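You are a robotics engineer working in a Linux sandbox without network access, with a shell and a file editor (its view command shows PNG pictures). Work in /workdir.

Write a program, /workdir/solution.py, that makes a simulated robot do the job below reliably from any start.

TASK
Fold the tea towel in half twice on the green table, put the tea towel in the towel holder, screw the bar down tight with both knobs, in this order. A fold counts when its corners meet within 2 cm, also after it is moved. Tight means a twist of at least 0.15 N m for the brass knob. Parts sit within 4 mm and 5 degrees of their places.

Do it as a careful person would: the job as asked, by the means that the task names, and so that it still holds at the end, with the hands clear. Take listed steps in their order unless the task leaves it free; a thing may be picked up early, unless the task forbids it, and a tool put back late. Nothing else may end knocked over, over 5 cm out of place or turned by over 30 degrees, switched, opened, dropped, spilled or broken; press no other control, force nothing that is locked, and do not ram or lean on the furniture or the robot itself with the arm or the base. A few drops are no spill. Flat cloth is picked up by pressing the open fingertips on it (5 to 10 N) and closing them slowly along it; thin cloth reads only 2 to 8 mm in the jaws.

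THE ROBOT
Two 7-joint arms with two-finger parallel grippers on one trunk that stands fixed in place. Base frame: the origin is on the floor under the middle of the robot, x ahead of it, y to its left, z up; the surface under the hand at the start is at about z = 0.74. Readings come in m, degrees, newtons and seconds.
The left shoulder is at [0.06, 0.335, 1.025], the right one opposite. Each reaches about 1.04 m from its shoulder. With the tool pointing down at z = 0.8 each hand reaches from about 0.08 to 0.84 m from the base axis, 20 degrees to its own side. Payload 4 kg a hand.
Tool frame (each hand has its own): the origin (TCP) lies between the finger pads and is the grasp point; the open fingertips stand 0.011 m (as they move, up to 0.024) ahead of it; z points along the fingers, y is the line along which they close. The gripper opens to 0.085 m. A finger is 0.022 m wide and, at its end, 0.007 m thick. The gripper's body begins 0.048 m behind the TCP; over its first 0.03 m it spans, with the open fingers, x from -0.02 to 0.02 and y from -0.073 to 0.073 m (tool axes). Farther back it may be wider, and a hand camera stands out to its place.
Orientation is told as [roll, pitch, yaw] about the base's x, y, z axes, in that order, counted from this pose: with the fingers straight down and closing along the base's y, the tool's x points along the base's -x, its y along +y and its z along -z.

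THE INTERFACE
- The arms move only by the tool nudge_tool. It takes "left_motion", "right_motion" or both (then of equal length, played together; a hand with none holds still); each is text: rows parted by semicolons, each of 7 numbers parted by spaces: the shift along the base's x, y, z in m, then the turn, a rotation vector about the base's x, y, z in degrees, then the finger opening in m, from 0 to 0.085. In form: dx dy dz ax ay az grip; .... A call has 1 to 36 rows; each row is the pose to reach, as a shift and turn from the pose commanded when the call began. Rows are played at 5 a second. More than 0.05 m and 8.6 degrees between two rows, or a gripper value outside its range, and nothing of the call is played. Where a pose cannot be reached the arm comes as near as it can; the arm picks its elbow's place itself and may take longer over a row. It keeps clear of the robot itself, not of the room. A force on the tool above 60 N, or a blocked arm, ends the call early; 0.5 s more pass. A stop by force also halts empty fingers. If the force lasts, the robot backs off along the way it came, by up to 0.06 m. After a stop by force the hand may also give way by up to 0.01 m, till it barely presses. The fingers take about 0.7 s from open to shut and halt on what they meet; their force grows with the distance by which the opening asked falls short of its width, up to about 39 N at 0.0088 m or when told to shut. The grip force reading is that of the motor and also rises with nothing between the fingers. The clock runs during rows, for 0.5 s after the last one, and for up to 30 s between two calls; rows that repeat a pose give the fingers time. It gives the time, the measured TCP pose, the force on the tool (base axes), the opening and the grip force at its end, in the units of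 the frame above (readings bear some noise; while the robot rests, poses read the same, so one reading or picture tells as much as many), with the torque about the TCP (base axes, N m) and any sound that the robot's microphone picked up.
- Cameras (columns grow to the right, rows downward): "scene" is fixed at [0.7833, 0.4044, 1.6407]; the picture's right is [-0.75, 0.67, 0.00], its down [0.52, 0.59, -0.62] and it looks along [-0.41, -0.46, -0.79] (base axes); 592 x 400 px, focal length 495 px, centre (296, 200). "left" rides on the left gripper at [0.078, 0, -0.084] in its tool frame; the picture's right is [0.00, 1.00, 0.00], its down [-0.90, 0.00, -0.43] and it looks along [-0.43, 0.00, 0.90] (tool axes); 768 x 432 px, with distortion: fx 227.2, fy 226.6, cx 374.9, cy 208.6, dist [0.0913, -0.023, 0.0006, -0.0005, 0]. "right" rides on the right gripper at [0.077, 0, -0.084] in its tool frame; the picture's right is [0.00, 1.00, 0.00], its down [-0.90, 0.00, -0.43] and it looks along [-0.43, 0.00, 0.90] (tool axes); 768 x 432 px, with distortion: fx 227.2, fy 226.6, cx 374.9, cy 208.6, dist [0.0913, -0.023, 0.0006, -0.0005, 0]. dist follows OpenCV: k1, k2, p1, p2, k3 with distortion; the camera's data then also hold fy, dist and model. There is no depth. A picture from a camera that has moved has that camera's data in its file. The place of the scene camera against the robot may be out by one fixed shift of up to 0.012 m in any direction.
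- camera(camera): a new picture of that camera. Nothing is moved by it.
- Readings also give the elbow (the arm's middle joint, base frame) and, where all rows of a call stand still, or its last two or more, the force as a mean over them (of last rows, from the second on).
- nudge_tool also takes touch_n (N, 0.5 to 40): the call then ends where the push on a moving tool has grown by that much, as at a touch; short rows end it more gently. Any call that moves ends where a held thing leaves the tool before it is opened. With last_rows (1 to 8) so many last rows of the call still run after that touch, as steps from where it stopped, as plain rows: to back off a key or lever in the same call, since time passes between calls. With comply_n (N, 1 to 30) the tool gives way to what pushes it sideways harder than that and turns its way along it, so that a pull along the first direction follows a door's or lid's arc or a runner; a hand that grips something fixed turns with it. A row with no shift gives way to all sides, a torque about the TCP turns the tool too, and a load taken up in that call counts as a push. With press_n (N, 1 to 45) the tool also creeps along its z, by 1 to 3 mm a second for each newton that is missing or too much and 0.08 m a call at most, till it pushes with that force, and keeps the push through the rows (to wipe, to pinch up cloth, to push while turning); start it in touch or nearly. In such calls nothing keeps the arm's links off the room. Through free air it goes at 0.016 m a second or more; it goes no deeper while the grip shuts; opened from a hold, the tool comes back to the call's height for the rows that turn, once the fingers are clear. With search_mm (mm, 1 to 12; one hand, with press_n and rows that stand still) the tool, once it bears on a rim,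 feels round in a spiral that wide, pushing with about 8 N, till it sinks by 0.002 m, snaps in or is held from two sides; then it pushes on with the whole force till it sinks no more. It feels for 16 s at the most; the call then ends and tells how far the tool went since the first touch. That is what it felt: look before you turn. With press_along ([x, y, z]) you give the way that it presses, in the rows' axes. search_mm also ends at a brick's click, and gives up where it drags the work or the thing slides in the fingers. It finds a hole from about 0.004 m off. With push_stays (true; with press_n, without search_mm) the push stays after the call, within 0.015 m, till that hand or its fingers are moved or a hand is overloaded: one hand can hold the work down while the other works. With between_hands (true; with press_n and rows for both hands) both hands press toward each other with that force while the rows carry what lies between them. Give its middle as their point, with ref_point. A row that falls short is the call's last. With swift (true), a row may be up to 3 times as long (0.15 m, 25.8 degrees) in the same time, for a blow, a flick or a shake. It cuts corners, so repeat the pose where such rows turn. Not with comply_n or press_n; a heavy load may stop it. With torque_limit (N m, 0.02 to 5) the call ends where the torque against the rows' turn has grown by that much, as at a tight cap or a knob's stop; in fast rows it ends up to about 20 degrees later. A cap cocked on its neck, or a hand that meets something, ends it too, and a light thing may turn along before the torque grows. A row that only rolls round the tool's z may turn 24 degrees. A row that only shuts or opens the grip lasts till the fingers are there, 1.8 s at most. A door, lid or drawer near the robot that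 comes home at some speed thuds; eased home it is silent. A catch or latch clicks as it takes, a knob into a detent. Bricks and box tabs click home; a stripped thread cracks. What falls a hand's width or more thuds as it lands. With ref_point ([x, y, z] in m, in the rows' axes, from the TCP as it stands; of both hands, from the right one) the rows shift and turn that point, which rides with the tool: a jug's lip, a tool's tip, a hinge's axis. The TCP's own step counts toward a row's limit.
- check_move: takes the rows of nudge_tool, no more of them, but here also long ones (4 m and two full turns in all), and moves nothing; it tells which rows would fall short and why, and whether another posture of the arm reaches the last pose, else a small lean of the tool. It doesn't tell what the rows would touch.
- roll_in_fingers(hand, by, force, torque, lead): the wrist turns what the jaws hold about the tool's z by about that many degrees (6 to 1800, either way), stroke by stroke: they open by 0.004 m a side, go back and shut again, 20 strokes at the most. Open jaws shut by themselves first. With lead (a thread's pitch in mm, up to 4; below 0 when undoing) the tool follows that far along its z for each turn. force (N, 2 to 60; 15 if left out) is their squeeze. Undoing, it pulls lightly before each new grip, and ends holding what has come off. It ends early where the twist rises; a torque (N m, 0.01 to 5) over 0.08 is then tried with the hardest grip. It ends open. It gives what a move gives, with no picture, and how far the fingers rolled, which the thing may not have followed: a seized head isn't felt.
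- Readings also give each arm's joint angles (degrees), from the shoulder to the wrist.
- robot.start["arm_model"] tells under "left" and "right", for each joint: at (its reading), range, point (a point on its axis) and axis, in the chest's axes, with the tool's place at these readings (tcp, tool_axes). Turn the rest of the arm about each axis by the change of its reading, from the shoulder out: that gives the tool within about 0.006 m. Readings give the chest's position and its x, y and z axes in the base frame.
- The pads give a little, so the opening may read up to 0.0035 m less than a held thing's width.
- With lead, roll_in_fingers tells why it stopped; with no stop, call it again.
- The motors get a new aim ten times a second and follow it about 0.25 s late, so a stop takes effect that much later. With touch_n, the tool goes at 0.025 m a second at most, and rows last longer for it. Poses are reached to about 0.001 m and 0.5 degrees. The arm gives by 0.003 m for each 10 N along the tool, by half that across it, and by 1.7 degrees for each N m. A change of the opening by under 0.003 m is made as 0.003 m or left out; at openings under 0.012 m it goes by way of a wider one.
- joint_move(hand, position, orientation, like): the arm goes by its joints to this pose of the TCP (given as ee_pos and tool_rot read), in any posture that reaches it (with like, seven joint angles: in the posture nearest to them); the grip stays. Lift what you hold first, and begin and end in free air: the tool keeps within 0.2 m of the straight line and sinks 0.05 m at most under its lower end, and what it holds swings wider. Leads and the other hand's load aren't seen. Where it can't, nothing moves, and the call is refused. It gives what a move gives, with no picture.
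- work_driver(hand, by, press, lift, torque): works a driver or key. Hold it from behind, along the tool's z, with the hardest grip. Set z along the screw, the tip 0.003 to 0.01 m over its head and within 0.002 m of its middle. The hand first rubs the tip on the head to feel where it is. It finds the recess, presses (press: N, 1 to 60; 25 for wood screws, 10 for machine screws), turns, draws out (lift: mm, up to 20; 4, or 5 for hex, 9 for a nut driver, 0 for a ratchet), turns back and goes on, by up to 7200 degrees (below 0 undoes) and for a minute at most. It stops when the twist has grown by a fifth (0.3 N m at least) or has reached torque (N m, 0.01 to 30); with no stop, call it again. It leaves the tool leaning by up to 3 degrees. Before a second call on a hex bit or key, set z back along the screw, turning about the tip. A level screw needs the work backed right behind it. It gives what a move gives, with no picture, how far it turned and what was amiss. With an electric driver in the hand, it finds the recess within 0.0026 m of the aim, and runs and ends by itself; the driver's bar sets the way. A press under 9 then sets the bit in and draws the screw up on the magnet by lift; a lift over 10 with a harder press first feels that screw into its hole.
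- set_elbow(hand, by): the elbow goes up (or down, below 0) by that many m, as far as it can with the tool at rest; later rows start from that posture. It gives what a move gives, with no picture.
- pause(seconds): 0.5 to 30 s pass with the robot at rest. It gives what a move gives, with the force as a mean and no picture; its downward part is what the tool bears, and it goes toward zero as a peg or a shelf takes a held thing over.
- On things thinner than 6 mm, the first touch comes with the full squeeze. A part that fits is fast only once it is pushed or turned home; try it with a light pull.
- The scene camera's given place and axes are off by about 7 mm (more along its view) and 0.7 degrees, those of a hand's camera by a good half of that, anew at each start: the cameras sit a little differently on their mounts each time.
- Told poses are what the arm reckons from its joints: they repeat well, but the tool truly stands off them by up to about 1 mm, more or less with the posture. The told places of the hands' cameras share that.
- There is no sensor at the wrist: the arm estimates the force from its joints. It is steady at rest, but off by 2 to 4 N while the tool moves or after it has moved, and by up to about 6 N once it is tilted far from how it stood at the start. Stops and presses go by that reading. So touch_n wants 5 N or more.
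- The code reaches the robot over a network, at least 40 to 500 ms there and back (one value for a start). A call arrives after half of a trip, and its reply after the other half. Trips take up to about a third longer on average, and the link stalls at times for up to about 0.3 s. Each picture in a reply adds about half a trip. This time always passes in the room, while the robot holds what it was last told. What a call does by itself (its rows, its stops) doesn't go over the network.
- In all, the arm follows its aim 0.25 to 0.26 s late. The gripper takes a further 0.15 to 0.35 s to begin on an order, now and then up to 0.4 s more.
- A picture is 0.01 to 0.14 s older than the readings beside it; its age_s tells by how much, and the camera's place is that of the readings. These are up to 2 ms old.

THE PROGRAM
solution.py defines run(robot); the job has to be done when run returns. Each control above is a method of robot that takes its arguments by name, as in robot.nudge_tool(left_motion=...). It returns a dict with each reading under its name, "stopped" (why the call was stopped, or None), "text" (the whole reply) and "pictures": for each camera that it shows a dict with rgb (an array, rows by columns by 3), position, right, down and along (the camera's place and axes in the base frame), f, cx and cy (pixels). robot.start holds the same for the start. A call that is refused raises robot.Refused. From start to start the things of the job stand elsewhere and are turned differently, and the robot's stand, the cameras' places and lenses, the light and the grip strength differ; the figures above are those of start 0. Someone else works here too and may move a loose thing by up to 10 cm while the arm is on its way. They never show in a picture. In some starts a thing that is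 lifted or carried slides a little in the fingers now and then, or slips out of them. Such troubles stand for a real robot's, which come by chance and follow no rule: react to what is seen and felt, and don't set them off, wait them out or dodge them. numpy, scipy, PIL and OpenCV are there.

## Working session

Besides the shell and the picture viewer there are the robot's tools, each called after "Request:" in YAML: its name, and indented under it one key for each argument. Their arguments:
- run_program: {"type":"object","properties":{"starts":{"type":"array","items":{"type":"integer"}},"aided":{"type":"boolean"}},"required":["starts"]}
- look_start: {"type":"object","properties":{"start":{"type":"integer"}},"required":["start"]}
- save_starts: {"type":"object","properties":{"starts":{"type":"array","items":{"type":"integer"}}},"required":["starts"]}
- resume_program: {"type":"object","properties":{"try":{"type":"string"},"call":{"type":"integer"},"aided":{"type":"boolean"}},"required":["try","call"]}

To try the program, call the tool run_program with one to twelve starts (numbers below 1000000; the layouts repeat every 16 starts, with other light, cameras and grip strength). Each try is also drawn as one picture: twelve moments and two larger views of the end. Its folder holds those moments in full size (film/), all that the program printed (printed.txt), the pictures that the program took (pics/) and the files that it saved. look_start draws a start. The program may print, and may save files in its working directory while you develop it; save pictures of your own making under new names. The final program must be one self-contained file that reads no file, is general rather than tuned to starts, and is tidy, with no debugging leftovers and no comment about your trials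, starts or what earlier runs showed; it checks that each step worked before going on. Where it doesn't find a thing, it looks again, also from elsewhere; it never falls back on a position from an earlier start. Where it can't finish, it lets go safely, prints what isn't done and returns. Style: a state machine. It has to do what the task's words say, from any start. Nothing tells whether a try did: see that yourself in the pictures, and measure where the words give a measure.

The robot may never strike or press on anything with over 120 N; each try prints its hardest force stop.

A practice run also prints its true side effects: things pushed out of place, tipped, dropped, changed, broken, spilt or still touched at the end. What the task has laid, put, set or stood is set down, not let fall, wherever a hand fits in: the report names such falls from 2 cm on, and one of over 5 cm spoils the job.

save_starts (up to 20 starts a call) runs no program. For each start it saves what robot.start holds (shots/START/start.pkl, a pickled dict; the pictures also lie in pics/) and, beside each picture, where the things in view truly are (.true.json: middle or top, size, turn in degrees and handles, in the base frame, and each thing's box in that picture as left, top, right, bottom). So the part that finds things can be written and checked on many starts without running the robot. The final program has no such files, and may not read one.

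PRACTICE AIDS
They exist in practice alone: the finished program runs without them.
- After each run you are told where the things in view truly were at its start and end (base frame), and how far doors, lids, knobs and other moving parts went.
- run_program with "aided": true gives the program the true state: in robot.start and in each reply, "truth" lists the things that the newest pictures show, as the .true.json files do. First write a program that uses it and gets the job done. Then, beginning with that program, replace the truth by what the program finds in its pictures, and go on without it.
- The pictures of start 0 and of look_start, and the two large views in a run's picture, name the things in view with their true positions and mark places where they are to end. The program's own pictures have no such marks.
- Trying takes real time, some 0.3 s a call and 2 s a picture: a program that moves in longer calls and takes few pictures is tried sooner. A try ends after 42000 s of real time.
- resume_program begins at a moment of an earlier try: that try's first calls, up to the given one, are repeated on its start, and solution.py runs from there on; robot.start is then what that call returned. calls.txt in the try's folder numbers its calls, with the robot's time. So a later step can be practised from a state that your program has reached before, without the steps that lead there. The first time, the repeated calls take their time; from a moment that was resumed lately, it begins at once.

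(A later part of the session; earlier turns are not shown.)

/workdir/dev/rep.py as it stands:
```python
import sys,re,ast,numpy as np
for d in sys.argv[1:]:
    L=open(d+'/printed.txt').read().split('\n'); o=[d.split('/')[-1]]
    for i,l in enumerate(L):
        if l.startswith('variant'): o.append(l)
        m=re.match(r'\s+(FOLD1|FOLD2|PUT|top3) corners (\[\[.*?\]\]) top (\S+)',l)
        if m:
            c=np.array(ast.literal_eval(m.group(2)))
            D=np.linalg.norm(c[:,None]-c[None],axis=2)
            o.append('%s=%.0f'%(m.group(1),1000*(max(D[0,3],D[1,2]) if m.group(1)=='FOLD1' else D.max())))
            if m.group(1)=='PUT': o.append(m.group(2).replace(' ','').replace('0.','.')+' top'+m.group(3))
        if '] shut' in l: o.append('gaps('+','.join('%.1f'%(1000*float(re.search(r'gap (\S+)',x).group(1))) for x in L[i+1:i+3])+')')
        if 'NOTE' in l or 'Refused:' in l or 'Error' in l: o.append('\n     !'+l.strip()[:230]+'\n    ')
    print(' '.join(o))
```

Request:
run_program:
  starts: [0,1,2,4,5,6,7,8,9,10,11,12]
  aided: true

```text
start 0: the program ran to its end; ended at 81 s after 45 calls; force stops 0; side effects: none; picture: runs/007_start0/film.png
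truly, at the start (base frame, m): tea towel middle [0.585, 0.08, 0.741], its own corners [[0.802, -0.074, 0.741], [0.804, 0.237, 0.741], [0.366, 0.238, 0.741], [0.367, -0.077, 0.742]], 99% lying open; green table top [0.675, 0.29, 0.74], turned 90.0 degrees; towel holder top [0.515, -0.265, 0.748], turned -180.0 degrees; holder bar middle [0.5, -0.097, 0.748], turned -179.0 degrees; brass knob middle [0.718, -0.122, 0.749], turned 95.0 degrees; brass knob middle [0.749, -0.182, 0.749], turned 97.0 degrees; towel holder middle [0.515, -0.265, 0.772], turned -180.0 degrees
truly, at the end (base frame, m): tea towel middle [0.52, -0.276, 0.752], its own corners [[0.623, -0.329, 0.749], [0.625, -0.355, 0.757], [0.626, -0.356, 0.752], [0.625, -0.34, 0.75]], 27% lying open; towel holder top [0.515, -0.265, 0.748], turned -180.0 degrees; holder bar middle [0.5, -0.097, 0.748], turned -179.0 degrees; brass knob middle [0.718, -0.122, 0.749], turned 95.0 degrees; brass knob middle [0.749, -0.182, 0.749], turned 97.0 degrees; towel holder middle [0.515, -0.265, 0.772], turned -180.0 degrees

start 1: the program ran to its end; ended at 90 s after 45 calls; force stops 0; side effects: none; picture: runs/007_start1/film.png
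truly, at the start (base frame, m): tea towel middle [0.585, 0.08, 0.741], its own corners [[0.802, -0.074, 0.741], [0.804, 0.237, 0.741], [0.366, 0.238, 0.741], [0.367, -0.077, 0.742]], 99% lying open; green table top [0.675, 0.29, 0.74], turned 90.0 degrees; towel holder top [0.515, -0.265, 0.748], turned -180.0 degrees; holder bar middle [0.517, -0.117, 0.748], turned 177.0 degrees; brass knob middle [0.743, -0.156, 0.749], turned 117.0 degrees; brass knob middle [0.714, -0.248, 0.749], turned 73.0 degrees; towel holder middle [0.515, -0.265, 0.772], turned -180.0 degrees
truly, at the end (base frame, m): tea towel middle [0.516, -0.279, 0.759], its own corners [[0.606, -0.352, 0.749], [0.627, -0.331, 0.763], [0.599, -0.357, 0.749], [0.613, -0.355, 0.752]], 26% lying open; green table top [0.675, 0.29, 0.74], turned 90.0 degrees; towel holder top [0.515, -0.265, 0.748], turned -180.0 degrees; holder bar middle [0.517, -0.117, 0.748], turned 177.0 degrees; brass knob middle [0.743, -0.156, 0.749], turned 117.0 degrees; brass knob middle [0.714, -0.248, 0.749], turned 73.0 degrees; towel holder middle [0.515, -0.265, 0.772], turned -180.0 degrees; filter leaflet middle [0.648, -0.15, 0.533], turned -90.0 degrees

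start 2: the program ran to its end; ended at 72 s after 45 calls; force stops 0; side effects: none; picture: runs/007_start2/film.png
truly, at the start (base frame, m): tea towel middle [0.585, 0.08, 0.741], its own corners [[0.802, -0.074, 0.741], [0.804, 0.237, 0.741], [0.366, 0.238, 0.741], [0.367, -0.077, 0.742]], 99% lying open; green table top [0.675, 0.29, 0.74], turned 90.0 degrees; towel holder top [0.515, -0.265, 0.748], turned -180.0 degrees; holder bar middle [0.543, -0.095, 0.748], turned -180.0 degrees; brass knob middle [0.77, -0.172, 0.749], turned 67.0 degrees; brass knob middle [0.745, -0.125, 0.749], turned 75.0 degrees; towel holder middle [0.515, -0.265, 0.772], turned -180.0 degrees
truly, at the end (base frame, m): tea towel middle [0.452, -0.283, 0.77], its own corners [[0.436, -0.189, 0.75], [0.452, -0.251, 0.751], [0.449, -0.224, 0.749], [0.432, -0.193, 0.749]], 13% lying open; towel holder top [0.515, -0.265, 0.748], turned -180.0 degrees; holder bar middle [0.543, -0.095, 0.748], turned -180.0 degrees; brass knob middle [0.77, -0.172, 0.749], turned 67.0 degrees; brass knob middle [0.745, -0.125, 0.749], turned 75.0 degrees; towel holder middle [0.515, -0.265, 0.772], turned -180.0 degrees

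start 4: the program ran to its end; ended at 67 s after 36 calls; force stops 0; side effects: tea towel is still touched; picture: runs/007_start4/film.png
truly, at the start (base frame, m): tea towel middle [0.585, 0.08, 0.741], its own corners [[0.802, -0.074, 0.741], [0.804, 0.237, 0.741], [0.366, 0.238, 0.741], [0.367, -0.077, 0.742]], 99% lying open; green table top [0.675, 0.29, 0.74], turned 90.0 degrees; towel holder top [0.515, -0.265, 0.748], turned -180.0 degrees; holder bar middle [0.514, -0.119, 0.748], turned -178.0 degrees; brass knob middle [0.726, -0.111, 0.749], turned 80.0 degrees; brass knob middle [0.754, -0.249, 0.749], turned 66.0 degrees; towel holder middle [0.515, -0.265, 0.772], turned -180.0 degrees
truly, at the end (base frame, m): tea towel middle [0.492, 0.007, 0.751], its own corners [[0.597, -0.059, 0.741], [0.592, -0.061, 0.755], [0.6, -0.067, 0.743], [0.601, -0.058, 0.742]], 23% lying open; green table top [0.675, 0.29, 0.74], turned 90.0 degrees; towel holder top [0.515, -0.265, 0.748], turned -180.0 degrees; holder bar middle [0.514, -0.119, 0.748], turned -178.0 degrees; brass knob middle [0.726, -0.111, 0.749], turned 80.0 degrees; brass knob middle [0.754, -0.249, 0.749], turned 66.0 degrees; towel holder middle [0.515, -0.265, 0.772], turned -180.0 degrees; filter leaflet middle [0.648, -0.15, 0.533], turned -90.0 degrees

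start 5: the program ran to its end; ended at 86 s after 45 calls; force stops 0; side effects: tea towel is still touched; picture: runs/007_start5/film.png
truly, at the start (base frame, m): tea towel middle [0.585, 0.08, 0.741], its own corners [[0.802, -0.074, 0.741], [0.804, 0.237, 0.741], [0.366, 0.238, 0.741], [0.367, -0.077, 0.742]], 99% lying open; green table top [0.675, 0.29, 0.74], turned 90.0 degrees; towel holder top [0.515, -0.265, 0.748], turned -180.0 degrees; holder bar middle [0.515, -0.109, 0.748], turned -176.0 degrees; brass knob middle [0.759, -0.148, 0.749], turned 118.0 degrees; brass knob middle [0.72, -0.228, 0.749], turned 94.0 degrees; towel holder middle [0.515, -0.265, 0.772], turned -180.0 degrees
truly, at the end (base frame, m): tea towel middle [0.504, -0.288, 0.765], its own corners [[0.61, -0.322, 0.749], [0.62, -0.328, 0.758], [0.496, -0.266, 0.749], [0.529, -0.242, 0.749]], 23% lying open; green table top [0.675, 0.29, 0.74], turned 90.0 degrees; towel holder top [0.515, -0.265, 0.748], turned -180.0 degrees; holder bar middle [0.515, -0.109, 0.748], turned -176.0 degrees; brass knob middle [0.759, -0.148, 0.749], turned 118.0 degrees; brass knob middle [0.72, -0.228, 0.749], turned 94.0 degrees; towel holder middle [0.515, -0.265, 0.772], turned -180.0 degrees

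start 6: the program ran to its end; ended at 84 s after 45 calls; force stops 0; side effects: none; picture: runs/007_start6/film.png
truly, at the start (base frame, m): tea towel middle [0.585, 0.08, 0.741], its own corners [[0.802, -0.075, 0.741], [0.804, 0.236, 0.741], [0.366, 0.237, 0.741], [0.367, -0.077, 0.742]], 99% lying open; green table top [0.675, 0.29, 0.74], turned 90.0 degrees; towel holder top [0.515, -0.265, 0.748], turned -180.0 degrees; holder bar middle [0.595, -0.1, 0.748], turned 180.0 degrees; brass knob middle [0.758, -0.15, 0.749], turned 63.0 degrees; brass knob middle [0.765, -0.226, 0.749], turned 62.0 degrees; towel holder middle [0.515, -0.265, 0.772], turned -180.0 degrees
truly, at the end (base frame, m): tea towel middle [0.498, -0.287, 0.762], its own corners [[0.616, -0.352, 0.749], [0.628, -0.335, 0.761], [0.506, -0.257, 0.749], [0.527, -0.264, 0.749]], 26% lying open; green table top [0.675, 0.29, 0.74], turned 90.0 degrees; towel holder top [0.515, -0.265, 0.748], turned -180.0 degrees; holder bar middle [0.595, -0.1, 0.748], turned 180.0 degrees; brass knob middle [0.758, -0.15, 0.749], turned 63.0 degrees; brass knob middle [0.765, -0.226, 0.749], turned 62.0 degrees; towel holder middle [0.515, -0.265, 0.772], turned -180.0 degrees; filter leaflet middle [0.648, -0.15, 0.533], turned -90.0 degrees

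start 7: the program ran to its end; ended at 73 s after 36 calls; force stops 0; side effects: tea towel is still touched; picture: runs/007_start7/film.png
truly, at the start (base frame, m): tea towel middle [0.585, 0.08, 0.741], its own corners [[0.802, -0.074, 0.741], [0.804, 0.237, 0.741], [0.366, 0.238, 0.741], [0.367, -0.077, 0.742]], 99% lying open; green table top [0.675, 0.29, 0.74], turned 90.0 degrees; towel holder top [0.515, -0.265, 0.748], turned -180.0 degrees; holder bar middle [0.5, -0.105, 0.748], turned -176.0 degrees; brass knob middle [0.695, -0.098, 0.749], turned 69.0 degrees; brass knob middle [0.712, -0.163, 0.749], turned 119.0 degrees; towel holder middle [0.515, -0.265, 0.772], turned -180.0 degrees
truly, at the end (base frame, m): tea towel middle [0.537, 0.0, 0.827], its own corners [[0.602, 0.003, 0.779], [0.538, -0.087, 0.835], [0.602, -0.024, 0.779], [0.611, -0.017, 0.782]], 10% lying open; green table top [0.675, 0.29, 0.74], turned 90.0 degrees; towel holder top [0.515, -0.265, 0.748], turned -180.0 degrees; holder bar middle [0.5, -0.105, 0.748], turned -176.0 degrees; brass knob middle [0.695, -0.098, 0.749], turned 69.0 degrees; brass knob middle [0.712, -0.163, 0.749], turned 119.0 degrees; towel holder middle [0.515, -0.265, 0.772], turned -180.0 degrees

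start 8: the program ran to its end; ended at 97 s after 45 calls; force stops 0; side effects: tea towel is still touched; picture: runs/007_start8/film.png
truly, at the start (base frame, m): tea towel middle [0.585, 0.08, 0.741], its own corners [[0.802, -0.074, 0.741], [0.804, 0.237, 0.741], [0.366, 0.238, 0.741], [0.367, -0.077, 0.742]], 99% lying open; green table top [0.675, 0.29, 0.74], turned 90.0 degrees; towel holder top [0.515, -0.265, 0.748], turned -180.0 degrees; holder bar middle [0.523, -0.123, 0.748], turned -177.0 degrees; brass knob middle [0.709, -0.113, 0.749], turned 72.0 degrees; brass knob middle [0.7, -0.247, 0.749], turned 90.0 degrees; towel holder middle [0.515, -0.265, 0.772], turned -180.0 degrees
truly, at the end (base frame, m): tea towel middle [0.516, -0.263, 0.755], its own corners [[0.61, -0.357, 0.749], [0.616, -0.326, 0.756], [0.604, -0.351, 0.752], [0.614, -0.339, 0.751]], 26% lying open; towel holder top [0.515, -0.265, 0.748], turned -180.0 degrees; holder bar middle [0.523, -0.123, 0.748], turned -177.0 degrees; brass knob middle [0.709, -0.113, 0.749], turned 72.0 degrees; brass knob middle [0.7, -0.247, 0.749], turned 90.0 degrees; towel holder middle [0.515, -0.265, 0.772], turned -180.0 degrees

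start 9: the program ran to its end; ended at 60 s after 36 calls; force stops 0; side effects: tea towel is still touched; picture: runs/007_start9/film.png
truly, at the start (base frame, m): tea towel middle [0.585, 0.08, 0.741], its own corners [[0.802, -0.074, 0.741], [0.804, 0.237, 0.741], [0.366, 0.238, 0.741], [0.367, -0.077, 0.742]], 99% lying open; green table top [0.675, 0.29, 0.74], turned 90.0 degrees; towel holder top [0.515, -0.265, 0.748], turned -180.0 degrees; holder bar middle [0.51, -0.115, 0.748], turned 176.0 degrees; brass knob middle [0.697, -0.125, 0.749], turned 91.0 degrees; brass knob middle [0.704, -0.26, 0.749], turned 120.0 degrees; towel holder middle [0.515, -0.265, 0.772], turned -180.0 degrees
truly, at the end (base frame, m): tea towel middle [0.489, 0.0, 0.755], its own corners [[0.591, -0.069, 0.741], [0.595, -0.055, 0.751], [0.592, -0.075, 0.743], [0.594, -0.067, 0.742]], 22% lying open; green table top [0.675, 0.29, 0.74], turned 90.0 degrees; towel holder top [0.515, -0.265, 0.748], turned -180.0 degrees; holder bar middle [0.51, -0.115, 0.748], turned 176.0 degrees; brass knob middle [0.697, -0.125, 0.749], turned 91.0 degrees; brass knob middle [0.704, -0.26, 0.749], turned 120.0 degrees; towel holder middle [0.515, -0.265, 0.772], turned -180.0 degrees

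start 10: the program ran to its end; ended at 60 s after 33 calls; force stops 0; side effects: tea towel is still touched; picture: runs/007_start10/film.png
truly, at the start (base frame, m): tea towel middle [0.585, 0.08, 0.741], its own corners [[0.802, -0.074, 0.741], [0.804, 0.237, 0.741], [0.366, 0.238, 0.741], [0.367, -0.077, 0.742]], 99% lying open; green table top [0.675, 0.29, 0.74], turned 90.0 degrees; towel holder top [0.515, -0.265, 0.748], turned -180.0 degrees; holder bar middle [0.52, -0.095, 0.748], turned 179.0 degrees; brass knob middle [0.736, -0.152, 0.749], turned 123.0 degrees; brass knob middle [0.731, -0.215, 0.749], turned 84.0 degrees; towel holder middle [0.515, -0.265, 0.772], turned -180.0 degrees
truly, at the end (base frame, m): tea towel middle [0.482, 0.012, 0.743], its own corners [[0.575, -0.071, 0.741], [0.589, -0.044, 0.749], [0.574, -0.078, 0.743], [0.579, -0.07, 0.742]], 24% lying open; green table top [0.675, 0.29, 0.74], turned 90.0 degrees; towel holder top [0.515, -0.265, 0.748], turned -180.0 degrees; holder bar middle [0.52, -0.095, 0.748], turned 179.0 degrees; brass knob middle [0.736, -0.152, 0.749], turned 123.0 degrees; brass knob middle [0.731, -0.215, 0.749], turned 84.0 degrees; towel holder middle [0.515, -0.265, 0.772], turned -180.0 degrees

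start 11: the program ran to its end; ended at 73 s after 45 calls; force stops 0; side effects: none; picture: runs/007_start11/film.png
truly, at the start (base frame, m): tea towel middle [0.585, 0.08, 0.741], its own corners [[0.802, -0.075, 0.741], [0.804, 0.236, 0.741], [0.366, 0.237, 0.741], [0.367, -0.077, 0.742]], 99% lying open; green table top [0.675, 0.29, 0.74], turned 90.0 degrees; towel holder top [0.515, -0.265, 0.748], turned -180.0 degrees; holder bar middle [0.497, -0.12, 0.748], turned 176.0 degrees; brass knob middle [0.702, -0.129, 0.749], turned 77.0 degrees; brass knob middle [0.727, -0.228, 0.749], turned 67.0 degrees; towel holder middle [0.515, -0.265, 0.772], turned -180.0 degrees
truly, at the end (base frame, m): tea towel middle [0.497, -0.282, 0.762], its own corners [[0.607, -0.357, 0.749], [0.615, -0.344, 0.754], [0.496, -0.289, 0.749], [0.499, -0.282, 0.751]], 25% lying open; towel holder top [0.515, -0.265, 0.748], turned 180.0 degrees; holder bar middle [0.497, -0.12, 0.748], turned 176.0 degrees; brass knob middle [0.702, -0.129, 0.749], turned 77.0 degrees; brass knob middle [0.727, -0.228, 0.749], turned 67.0 degrees; towel holder middle [0.515, -0.265, 0.772], turned 180.0 degrees

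start 12: the program ran to its end; ended at 62 s after 36 calls; force stops 0; side effects: tea towel is still touched; picture: runs/007_start12/film.png
truly, at the start (base frame, m): tea towel middle [0.585, 0.08, 0.741], its own corners [[0.802, -0.074, 0.741], [0.804, 0.237, 0.741], [0.366, 0.238, 0.741], [0.367, -0.077, 0.742]], 99% lying open; green table top [0.675, 0.29, 0.74], turned 90.0 degrees; towel holder top [0.515, -0.265, 0.748], turned -180.0 degrees; holder bar middle [0.508, -0.101, 0.748], turned 177.0 degrees; brass knob middle [0.73, -0.153, 0.749], turned 124.0 degrees; brass knob middle [0.77, -0.226, 0.749], turned 124.0 degrees; towel holder middle [0.515, -0.265, 0.772], turned -180.0 degrees
truly, at the end (base frame, m): tea towel middle [0.487, 0.005, 0.748], its own corners [[0.591, -0.064, 0.741], [0.587, -0.059, 0.753], [0.592, -0.07, 0.742], [0.596, -0.061, 0.742]], 25% lying open; towel holder top [0.515, -0.265, 0.748], turned -180.0 degrees; holder bar middle [0.508, -0.101, 0.748], turned 177.0 degrees; brass knob middle [0.73, -0.153, 0.749], turned 124.0 degrees; brass knob middle [0.77, -0.226, 0.749], turned 124.0 degrees; towel holder middle [0.515, -0.265, 0.772], turned -180.0 degrees
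```

```bash
cd /workdir; python3 dev/rep.py runs/007*
```

```text
007_start0 variant 0 0.03 3 1 gaps(2.4,2.4) FOLD1=15 gaps(5.1,5.6) FOLD2=16 gaps(7.2,6.4) top3=33 
     !NOTE left hand out of reach, approached as far as the arm can: row 10 (row 10: joint 4 at its end (1 is at the shoulder); short by 0.003 m and 5.0 degrees)
     PUT=27 [[.623,-.329,.749],[.625,-.355,.757],[.626,-.356,.752],[.625,-.34,.75]] top0.768
007_start1 variant 1 0.03 8 1 gaps(2.4,2.8) FOLD1=15 gaps(6.0,3.2) FOLD2=18 gaps(6.8,4.4) top3=65 
     !NOTE left hand out of reach, approached as far as the arm can: row 10 (row 10: joint 4 at its end (1 is at the shoulder); short by 0.003 m and 6.0 degrees)
     PUT=41 [[.606,-.352,.749],[.627,-.331,.763],[.599,-.357,.749],[.613,-.355,.752]] top0.781
007_start10 variant 10 0.035 12 1 gaps(2.3,2.3) FOLD1=16 gaps(5.3,3.6) FOLD2=15 gaps(3.6,5.3) 
     !Refused: row 1 steps farther than a row can; nothing moved
    
007_start11 variant 11 0.04 5 0 gaps(2.9,2.4) FOLD1=16 gaps(5.6,4.5) FOLD2=11 gaps(14.4,11.2) top3=97 
     !NOTE left hand out of reach, approached as far as the arm can: row 9 (row 9: joint 4 at its end (1 is at the shoulder); short by 0.002 m and 4.0 degrees)
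     PUT=132 [[.607,-.357,.749],[.615,-.344,.754],[.496,-.289,.749],[.499,-.282,.751]] top0.794
007_start12 variant 12 0.03 5 1 gaps(2.3,2.3) FOLD1=15 gaps(5.6,2.6) FOLD2=15 gaps(0.3,1.3) 
     !NOTE stopped in row 4 (left hand): the held thing left the tool; the commanded pose is now the measured one
     top3=16
007_start2 variant 2 0.035 5 1 gaps(2.8,3.2) FOLD1=17 gaps(4.4,3.6) FOLD2=75 gaps(0.0,2.0) top3=91 
     !NOTE left hand out of reach, approached as far as the arm can: row 10 (row 10: joint 4 at its end (1 is at the shoulder); short by 0.002 m and 5.0 degrees)
     PUT=64 [[.436,-.189,.75],[.452,-.251,.751],[.449,-.224,.749],[.432,-.193,.749]] top0.813
007_start4 variant 4 0.025 5 1 gaps(2.7,2.4) FOLD1=16 gaps(6.8,3.2) FOLD2=18 gaps(6.8,13.6) 
     !NOTE stopped in row 3 (right hand): the held thing left the tool; the commanded pose is now the measured one
     top3=16
007_start5 variant 5 0.04 8 1 gaps(4.0,2.7) FOLD1=17 gaps(8.0,2.0) FOLD2=26 gaps(8.4,4.4) top3=125 
     !NOTE left hand out of reach, approached as far as the arm can: row 10 (row 10: joint 4 at its end (1 is at the shoulder); short by 0.003 m and 6.0 degrees)
     PUT=139 [[.61,-.322,.749],[.62,-.328,.758],[.496,-.266,.749],[.529,-.242,.749]] top0.794
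007_start6 variant 6 0.035 5 -1 gaps(2.4,2.9) FOLD1=16 gaps(4.1,4.1) FOLD2=22 gaps(15.6,6.0) top3=130 
     !NOTE left hand out of reach, approached as far as the arm can: row 10 (row 10: joint 4 at its end (1 is at the shoulder); short by 0.003 m and 5.0 degrees)
     PUT=145 [[.616,-.352,.749],[.628,-.335,.761],[.506,-.257,.749],[.527,-.264,.749]] top0.789
007_start7 variant 7 0.03 5 0 gaps(2.5,2.5) FOLD1=17 gaps(5.9,3.1) FOLD2=13 gaps(5.6,2.8) 
     !NOTE stopped in row 10 (right hand): the held thing left the tool; the commanded pose is now the measured one
     top3=122
007_start8 variant 8 0.07 4 1 gaps(2.3,2.3) FOLD1=18 gaps(5.9,2.6) FOLD2=19 gaps(6.9,6.9) top3=59 
     !NOTE left hand out of reach, approached as far as the arm can: row 9 (row 9: joint 4 at its end (1 is at the shoulder); short by 0.002 m and 4.0 degrees)
     PUT=32 [[.61,-.357,.749],[.616,-.326,.756],[.604,-.351,.752],[.614,-.339,.751]] top0.785
007_start9 variant 9 0.035 2 1 gaps(2.3,2.9) FOLD1=15 gaps(6.0,3.6) FOLD2=16 gaps(4.4,3.9) 
     !NOTE stopped in row 4 (right hand): the held thing left the tool; the commanded pose is now the measured one
     top3=22
```

```bash
cd /workdir; ls; ls dev runs; cat dev/base.py; cat dev/e6.py
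```

```text
dev
pics
runs
shots
solution.py
start0
summ.py
dev:
base.py
crop.py
e1.py
e2.py
e3.py
e4.py
e5.py
e6.py
ik.py
mont.py
nth.sh
rep.py

runs:
002_start0
003_start2
004_start1
004_start4
004_start7
004_start9
005_start1
005_start3
005_start4
005_start6
005_start7
005_start9
006_start0
006_start2
006_start4
006_start6
006_start7
006_start9
007_start0
007_start1
007_start10
007_start11
007_start12
007_start2
007_start4
007_start5
007_start6
007_start7
007_start8
007_start9
import time, pickle
import numpy as np
import cv2
from scipy.spatial.transform import Rotation as Rot

R0 = np.diag([-1.0, 1.0, -1.0])
def rpy(roll=0, pitch=0, yaw=0):
    return Rot.from_euler('xyz', [roll, pitch, yaw], degrees=True).as_matrix() @ R0
def Rz(a): return Rot.from_euler('z', a, degrees=True).as_matrix()
def Ry(a): return Rot.from_euler('y', a, degrees=True).as_matrix()
def Rx(a): return Rot.from_euler('x', a, degrees=True).as_matrix()
def rv(R): return Rot.from_matrix(R).as_rotvec(degrees=True)
def A(*a): return np.array(a, float)

class Bot:
    def __init__(s, robot):
        s.r = robot
        s.last = robot.start
        s.grip = {h: min(0.085, robot.start[h+'_finger_gap']) for h in ('left','right')}
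        s.t0 = time.time()
        s.truth = robot.start.get('truth')
        s.n = 0
    def take(s, out):
        s.n += 1
        if 'left_ee_pos' in out: s.last = out
        if out.get('truth'): s.truth = out['truth']
        return out
    def pos(s, h): return np.array(s.last[h+'_ee_pos'])
    def rot(s, h): return rpy(*s.last[h+'_tool_rot'])
    def force(s, h): return np.array(s.last[h+'_ft_force'])
    def gap(s, h): return s.last[h+'_finger_gap']
    def rows(s, h, poses):
        p0, Q0 = s.pos(h), s.rot(h)
        return '; '.join(' '.join('%.5f' % v for v in [*(p-p0), *rv(Q @ Q0.T), g]) for p, Q, g in poses)
    def play(s, paths, **kw):
        n = max(len(v) for v in paths.values())
        paths = {h: list(v)+[v[-1]]*(n-len(v)) for h, v in paths.items()}
        for i in range(0, n, 36):
            out = s.take(s.r.nudge_tool(**{h+'_motion': s.rows(h, v[i:i+36]) for h, v in paths.items()}, **kw))
            for h, v in paths.items(): s.grip[h] = v[i:i+36][-1][2]
            for ln in out['text'].split('\n'):
                if not (ln.startswith(('left_','right_','time_s','chest')) or 'joints allow' in ln): print('   NOTE', ln[:300])
            if out['stopped']:
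                print('   STOP', out['stopped']); break
        return out
    def line(s, h, p=None, Q=None, g=None, step=0.04, ang=7.5, n=None, frm=None):
        p0, Q0, g0 = frm or (s.pos(h), s.rot(h), s.grip[h])
        p = p0 if p is None else np.array(p, float); Q = Q0 if Q is None else Q; g = g0 if g is None else g
        w = rv(Q @ Q0.T)
        n = n or int(max(1, np.ceil(np.linalg.norm(p-p0)/step), np.ceil(np.linalg.norm(w)/ang)))
        return [(p0+(p-p0)*t, Rot.from_rotvec(w*t, degrees=True).as_matrix() @ Q0, g0+(g-g0)*t) for t in np.arange(1, n+1)/n]
    def go(s, step=0.04, **targets):
        kw = {k: targets.pop(k) for k in list(targets) if k not in ('left','right')}
        n = max(len(s.line(h, *t, step=step)) for h, t in targets.items())
        return s.play({h: s.line(h, *t, n=n) for h, t in targets.items()}, **kw)
    def jmove(s, h, p, Q, like):
        r = Rot.from_matrix(Q @ R0.T).as_euler('xyz', degrees=True)
        return s.take(s.r.joint_move(hand=h, position=[float(v) for v in p], orientation=[float(v) for v in r], like=[float(v) for v in like]))
    def cam(s, c):
        out = s.take(s.r.camera(camera=c))
        return out['pictures'][c]
    def show(s, tag=''):
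        L = s.last
        print('[%d] %s t=%.1f real=%.0f' % (s.n, tag, L['time_s'], time.time()-s.t0))
        for h in ('left','right'):
            print('    ', h, L[h+'_ee_pos'], L[h+'_tool_rot'], 'F', L[h+'_ft_force'], 'gap', L[h+'_finger_gap'], L[h+'_gripper_force'], 'q', [round(q) for q in L[h+'_joint angles']])
    def things(s, name):
        T = s.truth['things'] if isinstance(s.truth, dict) else s.truth
        return [t for t in T if t['name'] == name]
    def corners(s, tag=''):
        t = s.things('tea towel')
        if t: print('  ', tag, 'corners', t[0]['own_corners'], 'top', t[0]['top_z'], {k: v for k, v in t[0].items() if k not in ('name','corners','own_corners','top_z','box')})
        return np.array(t[0]['own_corners']) if t else None

def tcp(tip, Q, ahead=0.024):
    return np.array(tip, float) - ahead*Q[:, 2]

UP = A(0,0,1)
def unit(v): return np.array(v, float)/np.linalg.norm(v)
def turn(axis, deg): return Rot.from_rotvec(unit(axis)*deg, degrees=True).as_matrix()
def reach(g):
    return 0.0571*np.sqrt(1-((g/2-0.0049)/0.0571)**2) - 0.0329
def variant(robot):
    p = tuple(np.round(robot.start['left_ee_pos'], 2))
    T = {(0.4372,0.1425,1.0709):0,(0.5267,0.1335,0.9947):1,(0.5184,0.1629,1.0357):2,(0.5128,0.1804,1.0087):3,(0.5354,0.092,1.008):4,(0.4545,0.0672,1.0749):5,(0.5368,0.0847,0.9867):6,(0.4517,0.0847,1.043):7,(0.4483,0.1018,1.0784):8,(0.44,0.1324,1.0466):9,(0.5344,0.0993,1.003):10,(0.5162,0.1693,1.0172):11,(0.4449,0.1135,1.0445):12,(0.4484,0.1034,1.0747):13,(0.4525,0.0786,1.0308):14}
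    return T[min(T, key=lambda k: np.linalg.norm(np.array(k)-robot.start['left_ee_pos']))]
def pinch(b, spec, g=0.04, still=True, press=8, z0=0.742, pics=False, nclose=None, slow=1):
    """spec: hand -> (point of the inner pad, outward direction, orientation)"""
    hs = list(spec)
    mid = {h: A(*(p[:2]+o[:2]*g/2), z0) for h, (p, o, Q) in spec.items()}
    b.go(**{h: (tcp(mid[h]+UP*0.05, spec[h][2]), spec[h][2], g) for h in hs}); b.show('above')
    b.go(step=0.015, **{h: (tcp(mid[h]+UP*0.001, spec[h][2]), spec[h][2], g) for h in hs})
    b.play({h: b.line(h, n=6) for h in hs}, press_n=press); b.show('pressed')
    n = nclose or int(round(g/0.004))
    paths = {}
    for h in hs:
        p0, Q0, o = b.pos(h), b.rot(h), spec[h][1]
        paths[h] = [(p0 - (o*(g-gg)/2 if still else 0) - Q0[:,2]*(reach(gg)-reach(g)), Q0, gg) for gg in np.linspace(g, 0, n+1)[1:]]
        paths[h] = [r for r in paths[h] for _ in range(slow)] + paths[h][-1:]*2
    b.play(paths); b.show('shut'); b.corners('shut')
    if pics:
        for h in hs: b.cam(h)
def release(b, hs, out, g=0.03):
    """open so that the lower finger stays, then back out"""
    paths = {}
    for h in hs:
        p0, Q0 = b.pos(h), b.rot(h)
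        y = Q0[:,1]*np.sign(Q0[2,1])
        paths[h] = [(p0+y*gg/2, Q0, gg) for gg in np.linspace(b.gap(h), g, 5)[1:]]
        p1 = paths[h][-1][0]
        paths[h] += [(p1, Q0, g)]*2
        paths[h] += [(p1+out*t*0.03+UP*0.012*t, Q0, g) for t in (0.25,0.5,0.75,1)]
        paths[h] += [(p1+out*0.03+UP*(0.012+0.03*t), Q0, g) for t in (1,2)]
    b.play(paths)

def tail():
    print('.'*10+' '*2500)
def home(b):
    b.jmove('right', [0.42,-0.20,0.98], rpy(0,0,180), [20,20,0,100,0,60,-20])
    b.jmove('left', [0.42,0.22,0.98], rpy(0,0,180), [17,20,0,100,0,60,-17])
H = ('left','right')
ZT = 0.74
def run(robot):
    try: main(robot)
    except Exception:
        import traceback; print(traceback.format_exc())
    tail()
def tip(b, h): return b.pos(h)+0.024*b.rot(h)[:,2]
def tilt(u, deg): return turn(np.cross(UP, u), deg)
def quad(b): return np.array(b.things('tea towel')[0]['corners'])
def roll_home(b):
    paths = {}
    for h, y in (('left',0.22),('right',-0.2)):
        q7 = b.last[h+'_joint angles'][6]
        s = np.sign(q7)*(1 if h == 'left' else -1)
        Q = b.rot(h)
        paths[h] = [(b.pos(h), Rz(s*a) @ Q, 0.085) for a in np.linspace(0,180,9)[1:]]
    b.play(paths)
def grip(b, pts, u, Q, g, lean=2, slow=1, press=8, zt=ZT, k=1):
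    """pts: where the inner pad goes; u: inward"""
    Qp = {h: tilt(u, -lean) @ Q[h] for h in H}
    mid = {h: A(*(pts[h][:2]-u[:2]*g/2), zt) for h in H}
    b.go(**{h: (tcp(mid[h]+UP*0.05, Qp[h]), Qp[h], g) for h in H}); b.show('above')
    b.go(step=0.015, **{h: (tcp(mid[h]+UP*0.003, Qp[h], reach(g)), Qp[h], g) for h in H})
    b.play({h: b.line(h, n=6) for h in H}, press_n=press); b.show('pressed')
    n = int(round(g/0.004)); paths = {}
    for h in H:
        p0, Q0 = b.pos(h), b.rot(h)
        rows = [(p0 + k*u*(g-gg)/2 + UP*(reach(gg)-reach(g)-(g-gg)/2*np.sin(np.radians(lean))), Q0, gg) for gg in np.linspace(g, 0, n+1)[1:]]
        paths[h] = [r for r in rows for _ in range(slow)] + rows[-1:]*2
    b.play(paths); b.show('shut'); b.corners('shut')
def pose(p, u, th, Q, g=0):
    Qh = tilt(u, th) @ Q
    return (tcp(p, Qh), Qh, g)
def lay(b, end, u, Q, th, n=16, th0=0):
    paths = {}
    for h in H:
        p0 = tip(b, h); d = end[h]-p0; al = d @ u
        paths[h] = [pose(p0 + (d-al*u)*t + u*al*(1-(1-t)**1.25), u, th0+(th-th0)*t, Q[h]) for t in np.linspace(0,1,n+1)[1:]]
    return b.play(paths)
def let_go(b, u, Q, th, g=0.024, sweep=0.04, rise=0.004):
    paths = {}
    for h in H:
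        p0 = tip(b, h); s = np.sin(np.radians(th))
        rows = [pose(p0 + UP*gg/2*s, u, th, Q[h], gg) for gg in (0.012, 0.018, g, g)]
        rows += [pose(p0 + u*sweep*t + UP*(g/2*np.sin(np.radians(th*(1-t)))+rise*t), u, th*(1-t), Q[h], g) for t in np.linspace(0,1,7)[1:]]
        rows += [pose(p0 + u*sweep + UP*z, u, 0, Q[h], g) for z in (0.015,0.04,0.07,0.1)]
        paths[h] = rows
    return b.play(paths)
def main(robot):
    b = Bot(robot); v = variant(robot)
    d, d2, lean, slow = 0.039, 0.04, 2.5, 1
    d3, lean3, k3 = {0:(0.03,3,1),1:(0.03,8,1),2:(0.035,5,1),4:(0.025,5,1),5:(0.04,8,1),6:(0.035,5,-1),7:(0.03,5,0),8:(0.07,4,1),9:(0.035,2,1),10:(0.035,12,1),11:(0.04,5,0),12:(0.03,5,1)}[v]
    th = 25; ins = 0.018
    print('variant', v, d3, lean3, k3)
    c = b.corners(); C = {'left': c[2], 'right': c[3]}; sg = {'left':1,'right':-1}
    roll_home(b); b.show('home')
    # fold 1
    u = A(1,0,0); Q = {h: rpy(0,0,180+90*sg[h]) for h in H}
    grip(b, {h: C[h]+A(d,-ins*sg[h],0) for h in H}, u, Q, d+0.008, lean, slow)
    p = {h: tip(b,h) for h in H}; sh = 0.035
    o = b.play({h: [pose(A(p[h][0]+(0.31-p[h][0])*t*t, p[h][1]+sh*min(1,1.5*t), ZT+0.2*t), u, 0, Q[h]) for t in np.linspace(0,1,13)[1:]] + [pose(A(0.31+0.07*t, p[h][1]+sh, ZT+0.2), u, 0, Q[h]) for t in (0.25,0.5,0.75,1)] for h in H})
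    c = b.corners('top')
    if o['stopped']: return
    far = {'left': c[1], 'right': c[0]}
    lay(b, {h: A(far[h][0]-d+0.006, far[h][1]-ins*sg[h], ZT+0.008) for h in H}, u, Q, th); b.show('laid'); b.corners('laid')
    let_go(b, u, Q, th); b.show('released'); b.cam('left'); b.cam('right'); c = b.corners('FOLD1')
    q = quad(b); print(q.tolist())
    # fold 2
    xn, xf = q[:,0].min(), min(c[1][0], c[2][0]); yl = max(c[1][1], c[2][1])
    u = A(0,-1,0); Q = {h: rpy(0,0,180) for h in H}
    b.go(left=(A(xf-ins,yl-0.02,0.87), Q['left']), right=(A(xn+ins,0.0,0.87), Q['right']))
    grip(b, {'left': A(xf-ins, yl-d2, 0), 'right': A(xn+ins, yl-d2, 0)}, u, Q, d2+0.008, lean, slow)
    b.cam('left'); b.cam('right')
    p = {h: tip(b,h) for h in H}; L = 0.1565-d2
    o = b.play({h: [pose(p[h]+u*L*t**1.4+UP*(L+0.012)*t, u, 0, Q[h]) for t in np.linspace(0,1,11)[1:]] for h in H})
    b.show('top2'); b.cam('left'); b.cam('right'); b.cam('scene'); c = b.corners('top2')
    if o['stopped']: return
    yr = (c[0][1]+c[3][1])/2; dx = (c[0][0]+c[3][0])/2-ins-p['left'][0]
    lay(b, {h: A(p[h][0]+dx, yr+d2-0.006, ZT+0.011) for h in H}, u, Q, th, n=12); b.show('laid2'); b.corners('laid2')
    let_go(b, u, Q, th); b.show('released'); b.cam('left'); b.cam('right'); b.cam('scene'); c = b.corners('FOLD2')
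    q = quad(b); print(q.tolist())
    # transfer
    xn, xf = q[:,0].min(), c[:,0].min()
    ui = A(0,-1,0); ye = q[:,1].max()
    grip(b, {'right': A(xn+ins, ye, 0)+ui*d3, 'left': A(xf-ins, ye, 0)+ui*d3}, ui, Q, d3+0.01, lean3, 1, zt=ZT+0.004, k=k3)
    b.cam('left'); b.cam('right')
    p = {h: tip(b,h) for h in H}; L = 0.1565-min(d3,0.04)+0.005; u = A(0,1,0)
    TH = {'left': 45, 'right': 15}
    o = b.play({h: [pose(p[h]+ui*0.10*t+UP*(L+0.05)*t, u, TH[h]*t*t*0.5, Q[h]) for t in np.linspace(0,1,11)[1:]] for h in H})
    b.show('top3'); b.cam('left'); b.cam('right'); b.cam('scene'); c = b.corners('top3')
    if o['stopped']: return
    w = (p['left'][0]-p['right'][0])/2; X = {'left': 0.515+w, 'right': 0.515-w}
    b.go(step=0.03, **{h: pose(A(X[h], -0.36, ZT+L+0.05), u, TH[h], Q[h]) for h in H})
    b.go(step=0.015, **{h: pose(A(X[h], -0.358, 0.748+L+0.012), u, TH[h], Q[h]) for h in H}); b.show('over'); b.cam('scene'); b.corners('over')
    paths = {}
    for h in H:
        p0 = tip(b, h); dd = A(X[h], -0.19-min(d3,0.04)+0.006, 0.748+0.010)-p0; al = dd @ u
        paths[h] = [pose(p0 + (dd-al*u)*t + u*al*(1-(1-t)**1.25), u, TH[h]+(th-TH[h])*t, Q[h]) for t in np.linspace(0,1,13)[1:]]
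    b.play(paths); b.show('laid3'); b.cam('left'); b.corners('laid3')
    let_go(b, u, Q, th, sweep=0.025, rise=0.01); b.show('released'); b.cam('left'); b.cam('right'); b.cam('scene'); c = b.corners('PUT')
    print(quad(b).tolist())
```

View /workdir/start0/pics/000_scene.png

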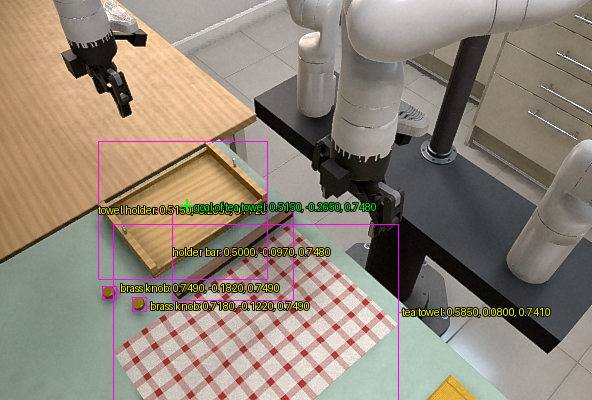

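```bash
cd /workdir; ls runs/007_start0 runs/007_start0/pics | head -70; cat runs/007_start0/calls.txt | cut -c1-110; cat dev/nth.sh dev/mont.py dev/crop.py dev/rep.py
```

```text
runs/007_start0:
calls.txt
film
film.png
pics
printed.txt
solution.py

runs/007_start0/pics:
000_left.json
000_left.png
000_right.json
000_right.png
000_scene.json
000_scene.png
012_left.json
012_left.png
013_right.json
013_right.png
022_left.json
022_left.png
023_right.json
023_right.png
025_left.json
025_left.png
026_right.json
026_right.png
027_scene.json
027_scene.png
031_left.json
031_left.png
032_right.json
032_right.png
033_scene.json
033_scene.png
039_left.json
039_left.png
040_right.json
040_right.png
043_left.json
043_left.png
044_right.json
044_right.png
045_scene.json
045_scene.png
049_scene.json
049_scene.png
051_left.json
051_left.png
054_left.json
054_left.png
055_right.json
055_right.png
056_scene.json
056_scene.png
1 3.2 s nudge_tool
2 7.1 s nudge_tool
3 8.6 s nudge_tool
4 10.5 s nudge_tool
5 14.1 s nudge_tool
6 18.0 s nudge_tool
7 21.9 s nudge_tool
8 25.4 s nudge_tool
9 25.6 s camera
10 25.9 s camera
11 29.3 s nudge_tool
12 33.4 s nudge_tool
13 34.9 s nudge_tool
14 36.8 s nudge_tool
15 40.3 s nudge_tool
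16 40.5 s camera
17 40.8 s camera
18 44.4 s nudge_tool
19 44.6 s camera
20 44.9 s camera
21 45.2 s camera
22 48.3 s nudge_tool
23 52.1 s nudge_tool
24 52.3 s camera
25 52.5 s camera
26 52.9 s camera
27 55.2 s nudge_tool
28 57.5 s nudge_tool
29 59.3 s nudge_tool
30 62.4 s nudge_tool
31 62.6 s camera
32 62.9 s camera
33 65.8 s nudge_tool
34 66.0 s camera
35 66.3 s camera
36 66.7 s camera
37 70.7 s nudge_tool
38 72.7 s nudge_tool
39 72.9 s camera
40 76.1 s nudge_tool
41 76.3 s camera
42 80.0 s nudge_tool
43 80.2 s camera
44 80.5 s camera
45 80.8 s camera
#!/bin/bash
# nth.sh cam n dirs...  -> the n-th (1-based, not counting the start) picture of that camera
c=$1; n=$2; shift 2
for d in "$@"; do ls $d/pics/*_$c.png | grep -v /000_ | sed -n "${n}p"; done
import sys,glob
from PIL import Image, ImageDraw
# usage: mont.py out cols width files...
out,cols,w=sys.argv[1],int(sys.argv[2]),int(sys.argv[3]); fs=sys.argv[4:]
ims=[Image.open(f).convert('RGB') for f in fs]
ims=[im.resize((w,int(im.height*w/im.width)),Image.LANCZOS) for im in ims]
h=max(i.height for i in ims); rows=(len(ims)+cols-1)//cols
M=Image.new('RGB',(cols*w,rows*h))
for i,(im,f) in enumerate(zip(ims,fs)):
    ImageDraw.Draw(im).text((3,3),f.split('/')[-1],fill=(255,255,0))
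    M.paste(im,((i%cols)*w,(i//cols)*h))
M.save(out)
import sys
from PIL import Image, ImageDraw
# usage: crop.py out cols scale l t r b files...
out,cols,sc=sys.argv[1],int(sys.argv[2]),float(sys.argv[3]); box=tuple(map(int,sys.argv[4:8])); fs=sys.argv[8:]
ims=[Image.open(f).convert('RGB').crop(box) for f in fs]
w,h=int(ims[0].width*sc),int(ims[0].height*sc); rows=(len(ims)+cols-1)//cols
M=Image.new('RGB',(cols*w,rows*h))
for i,(im,f) in enumerate(zip(ims,fs)):
    im=im.resize((w,h),Image.LANCZOS)
    ImageDraw.Draw(im).text((3,3),'/'.join(f.split('/')[-3::2]),fill=(0,0,255))
    M.paste(im,((i%cols)*w,(i//cols)*h))
M.save(out)
import sys,re,ast,numpy as np
for d in sys.argv[1:]:
    L=open(d+'/printed.txt').read().split('\n'); o=[d.split('/')[-1]]
    for i,l in enumerate(L):
        if l.startswith('variant'): o.append(l)
        m=re.match(r'\s+(FOLD1|FOLD2|PUT|top3) corners (\[\[.*?\]\]) top (\S+)',l)
        if m:
            c=np.array(ast.literal_eval(m.group(2)))
            D=np.linalg.norm(c[:,None]-c[None],axis=2)
            o.append('%s=%.0f'%(m.group(1),1000*(max(D[0,3],D[1,2]) if m.group(1)=='FOLD1' else D.max())))
            if m.group(1)=='PUT': o.append(m.group(2).replace(' ','').replace('0.','.')+' top'+m.group(3))
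        if '] shut' in l: o.append('gaps('+','.join('%.1f'%(1000*float(re.search(r'gap (\S+)',x).group(1))) for x in L[i+1:i+3])+')')
        if 'NOTE' in l or 'Refused:' in l or 'Error' in l: o.append('\n     !'+l.strip()[:230]+'\n    ')
    print(' '.join(o))
```

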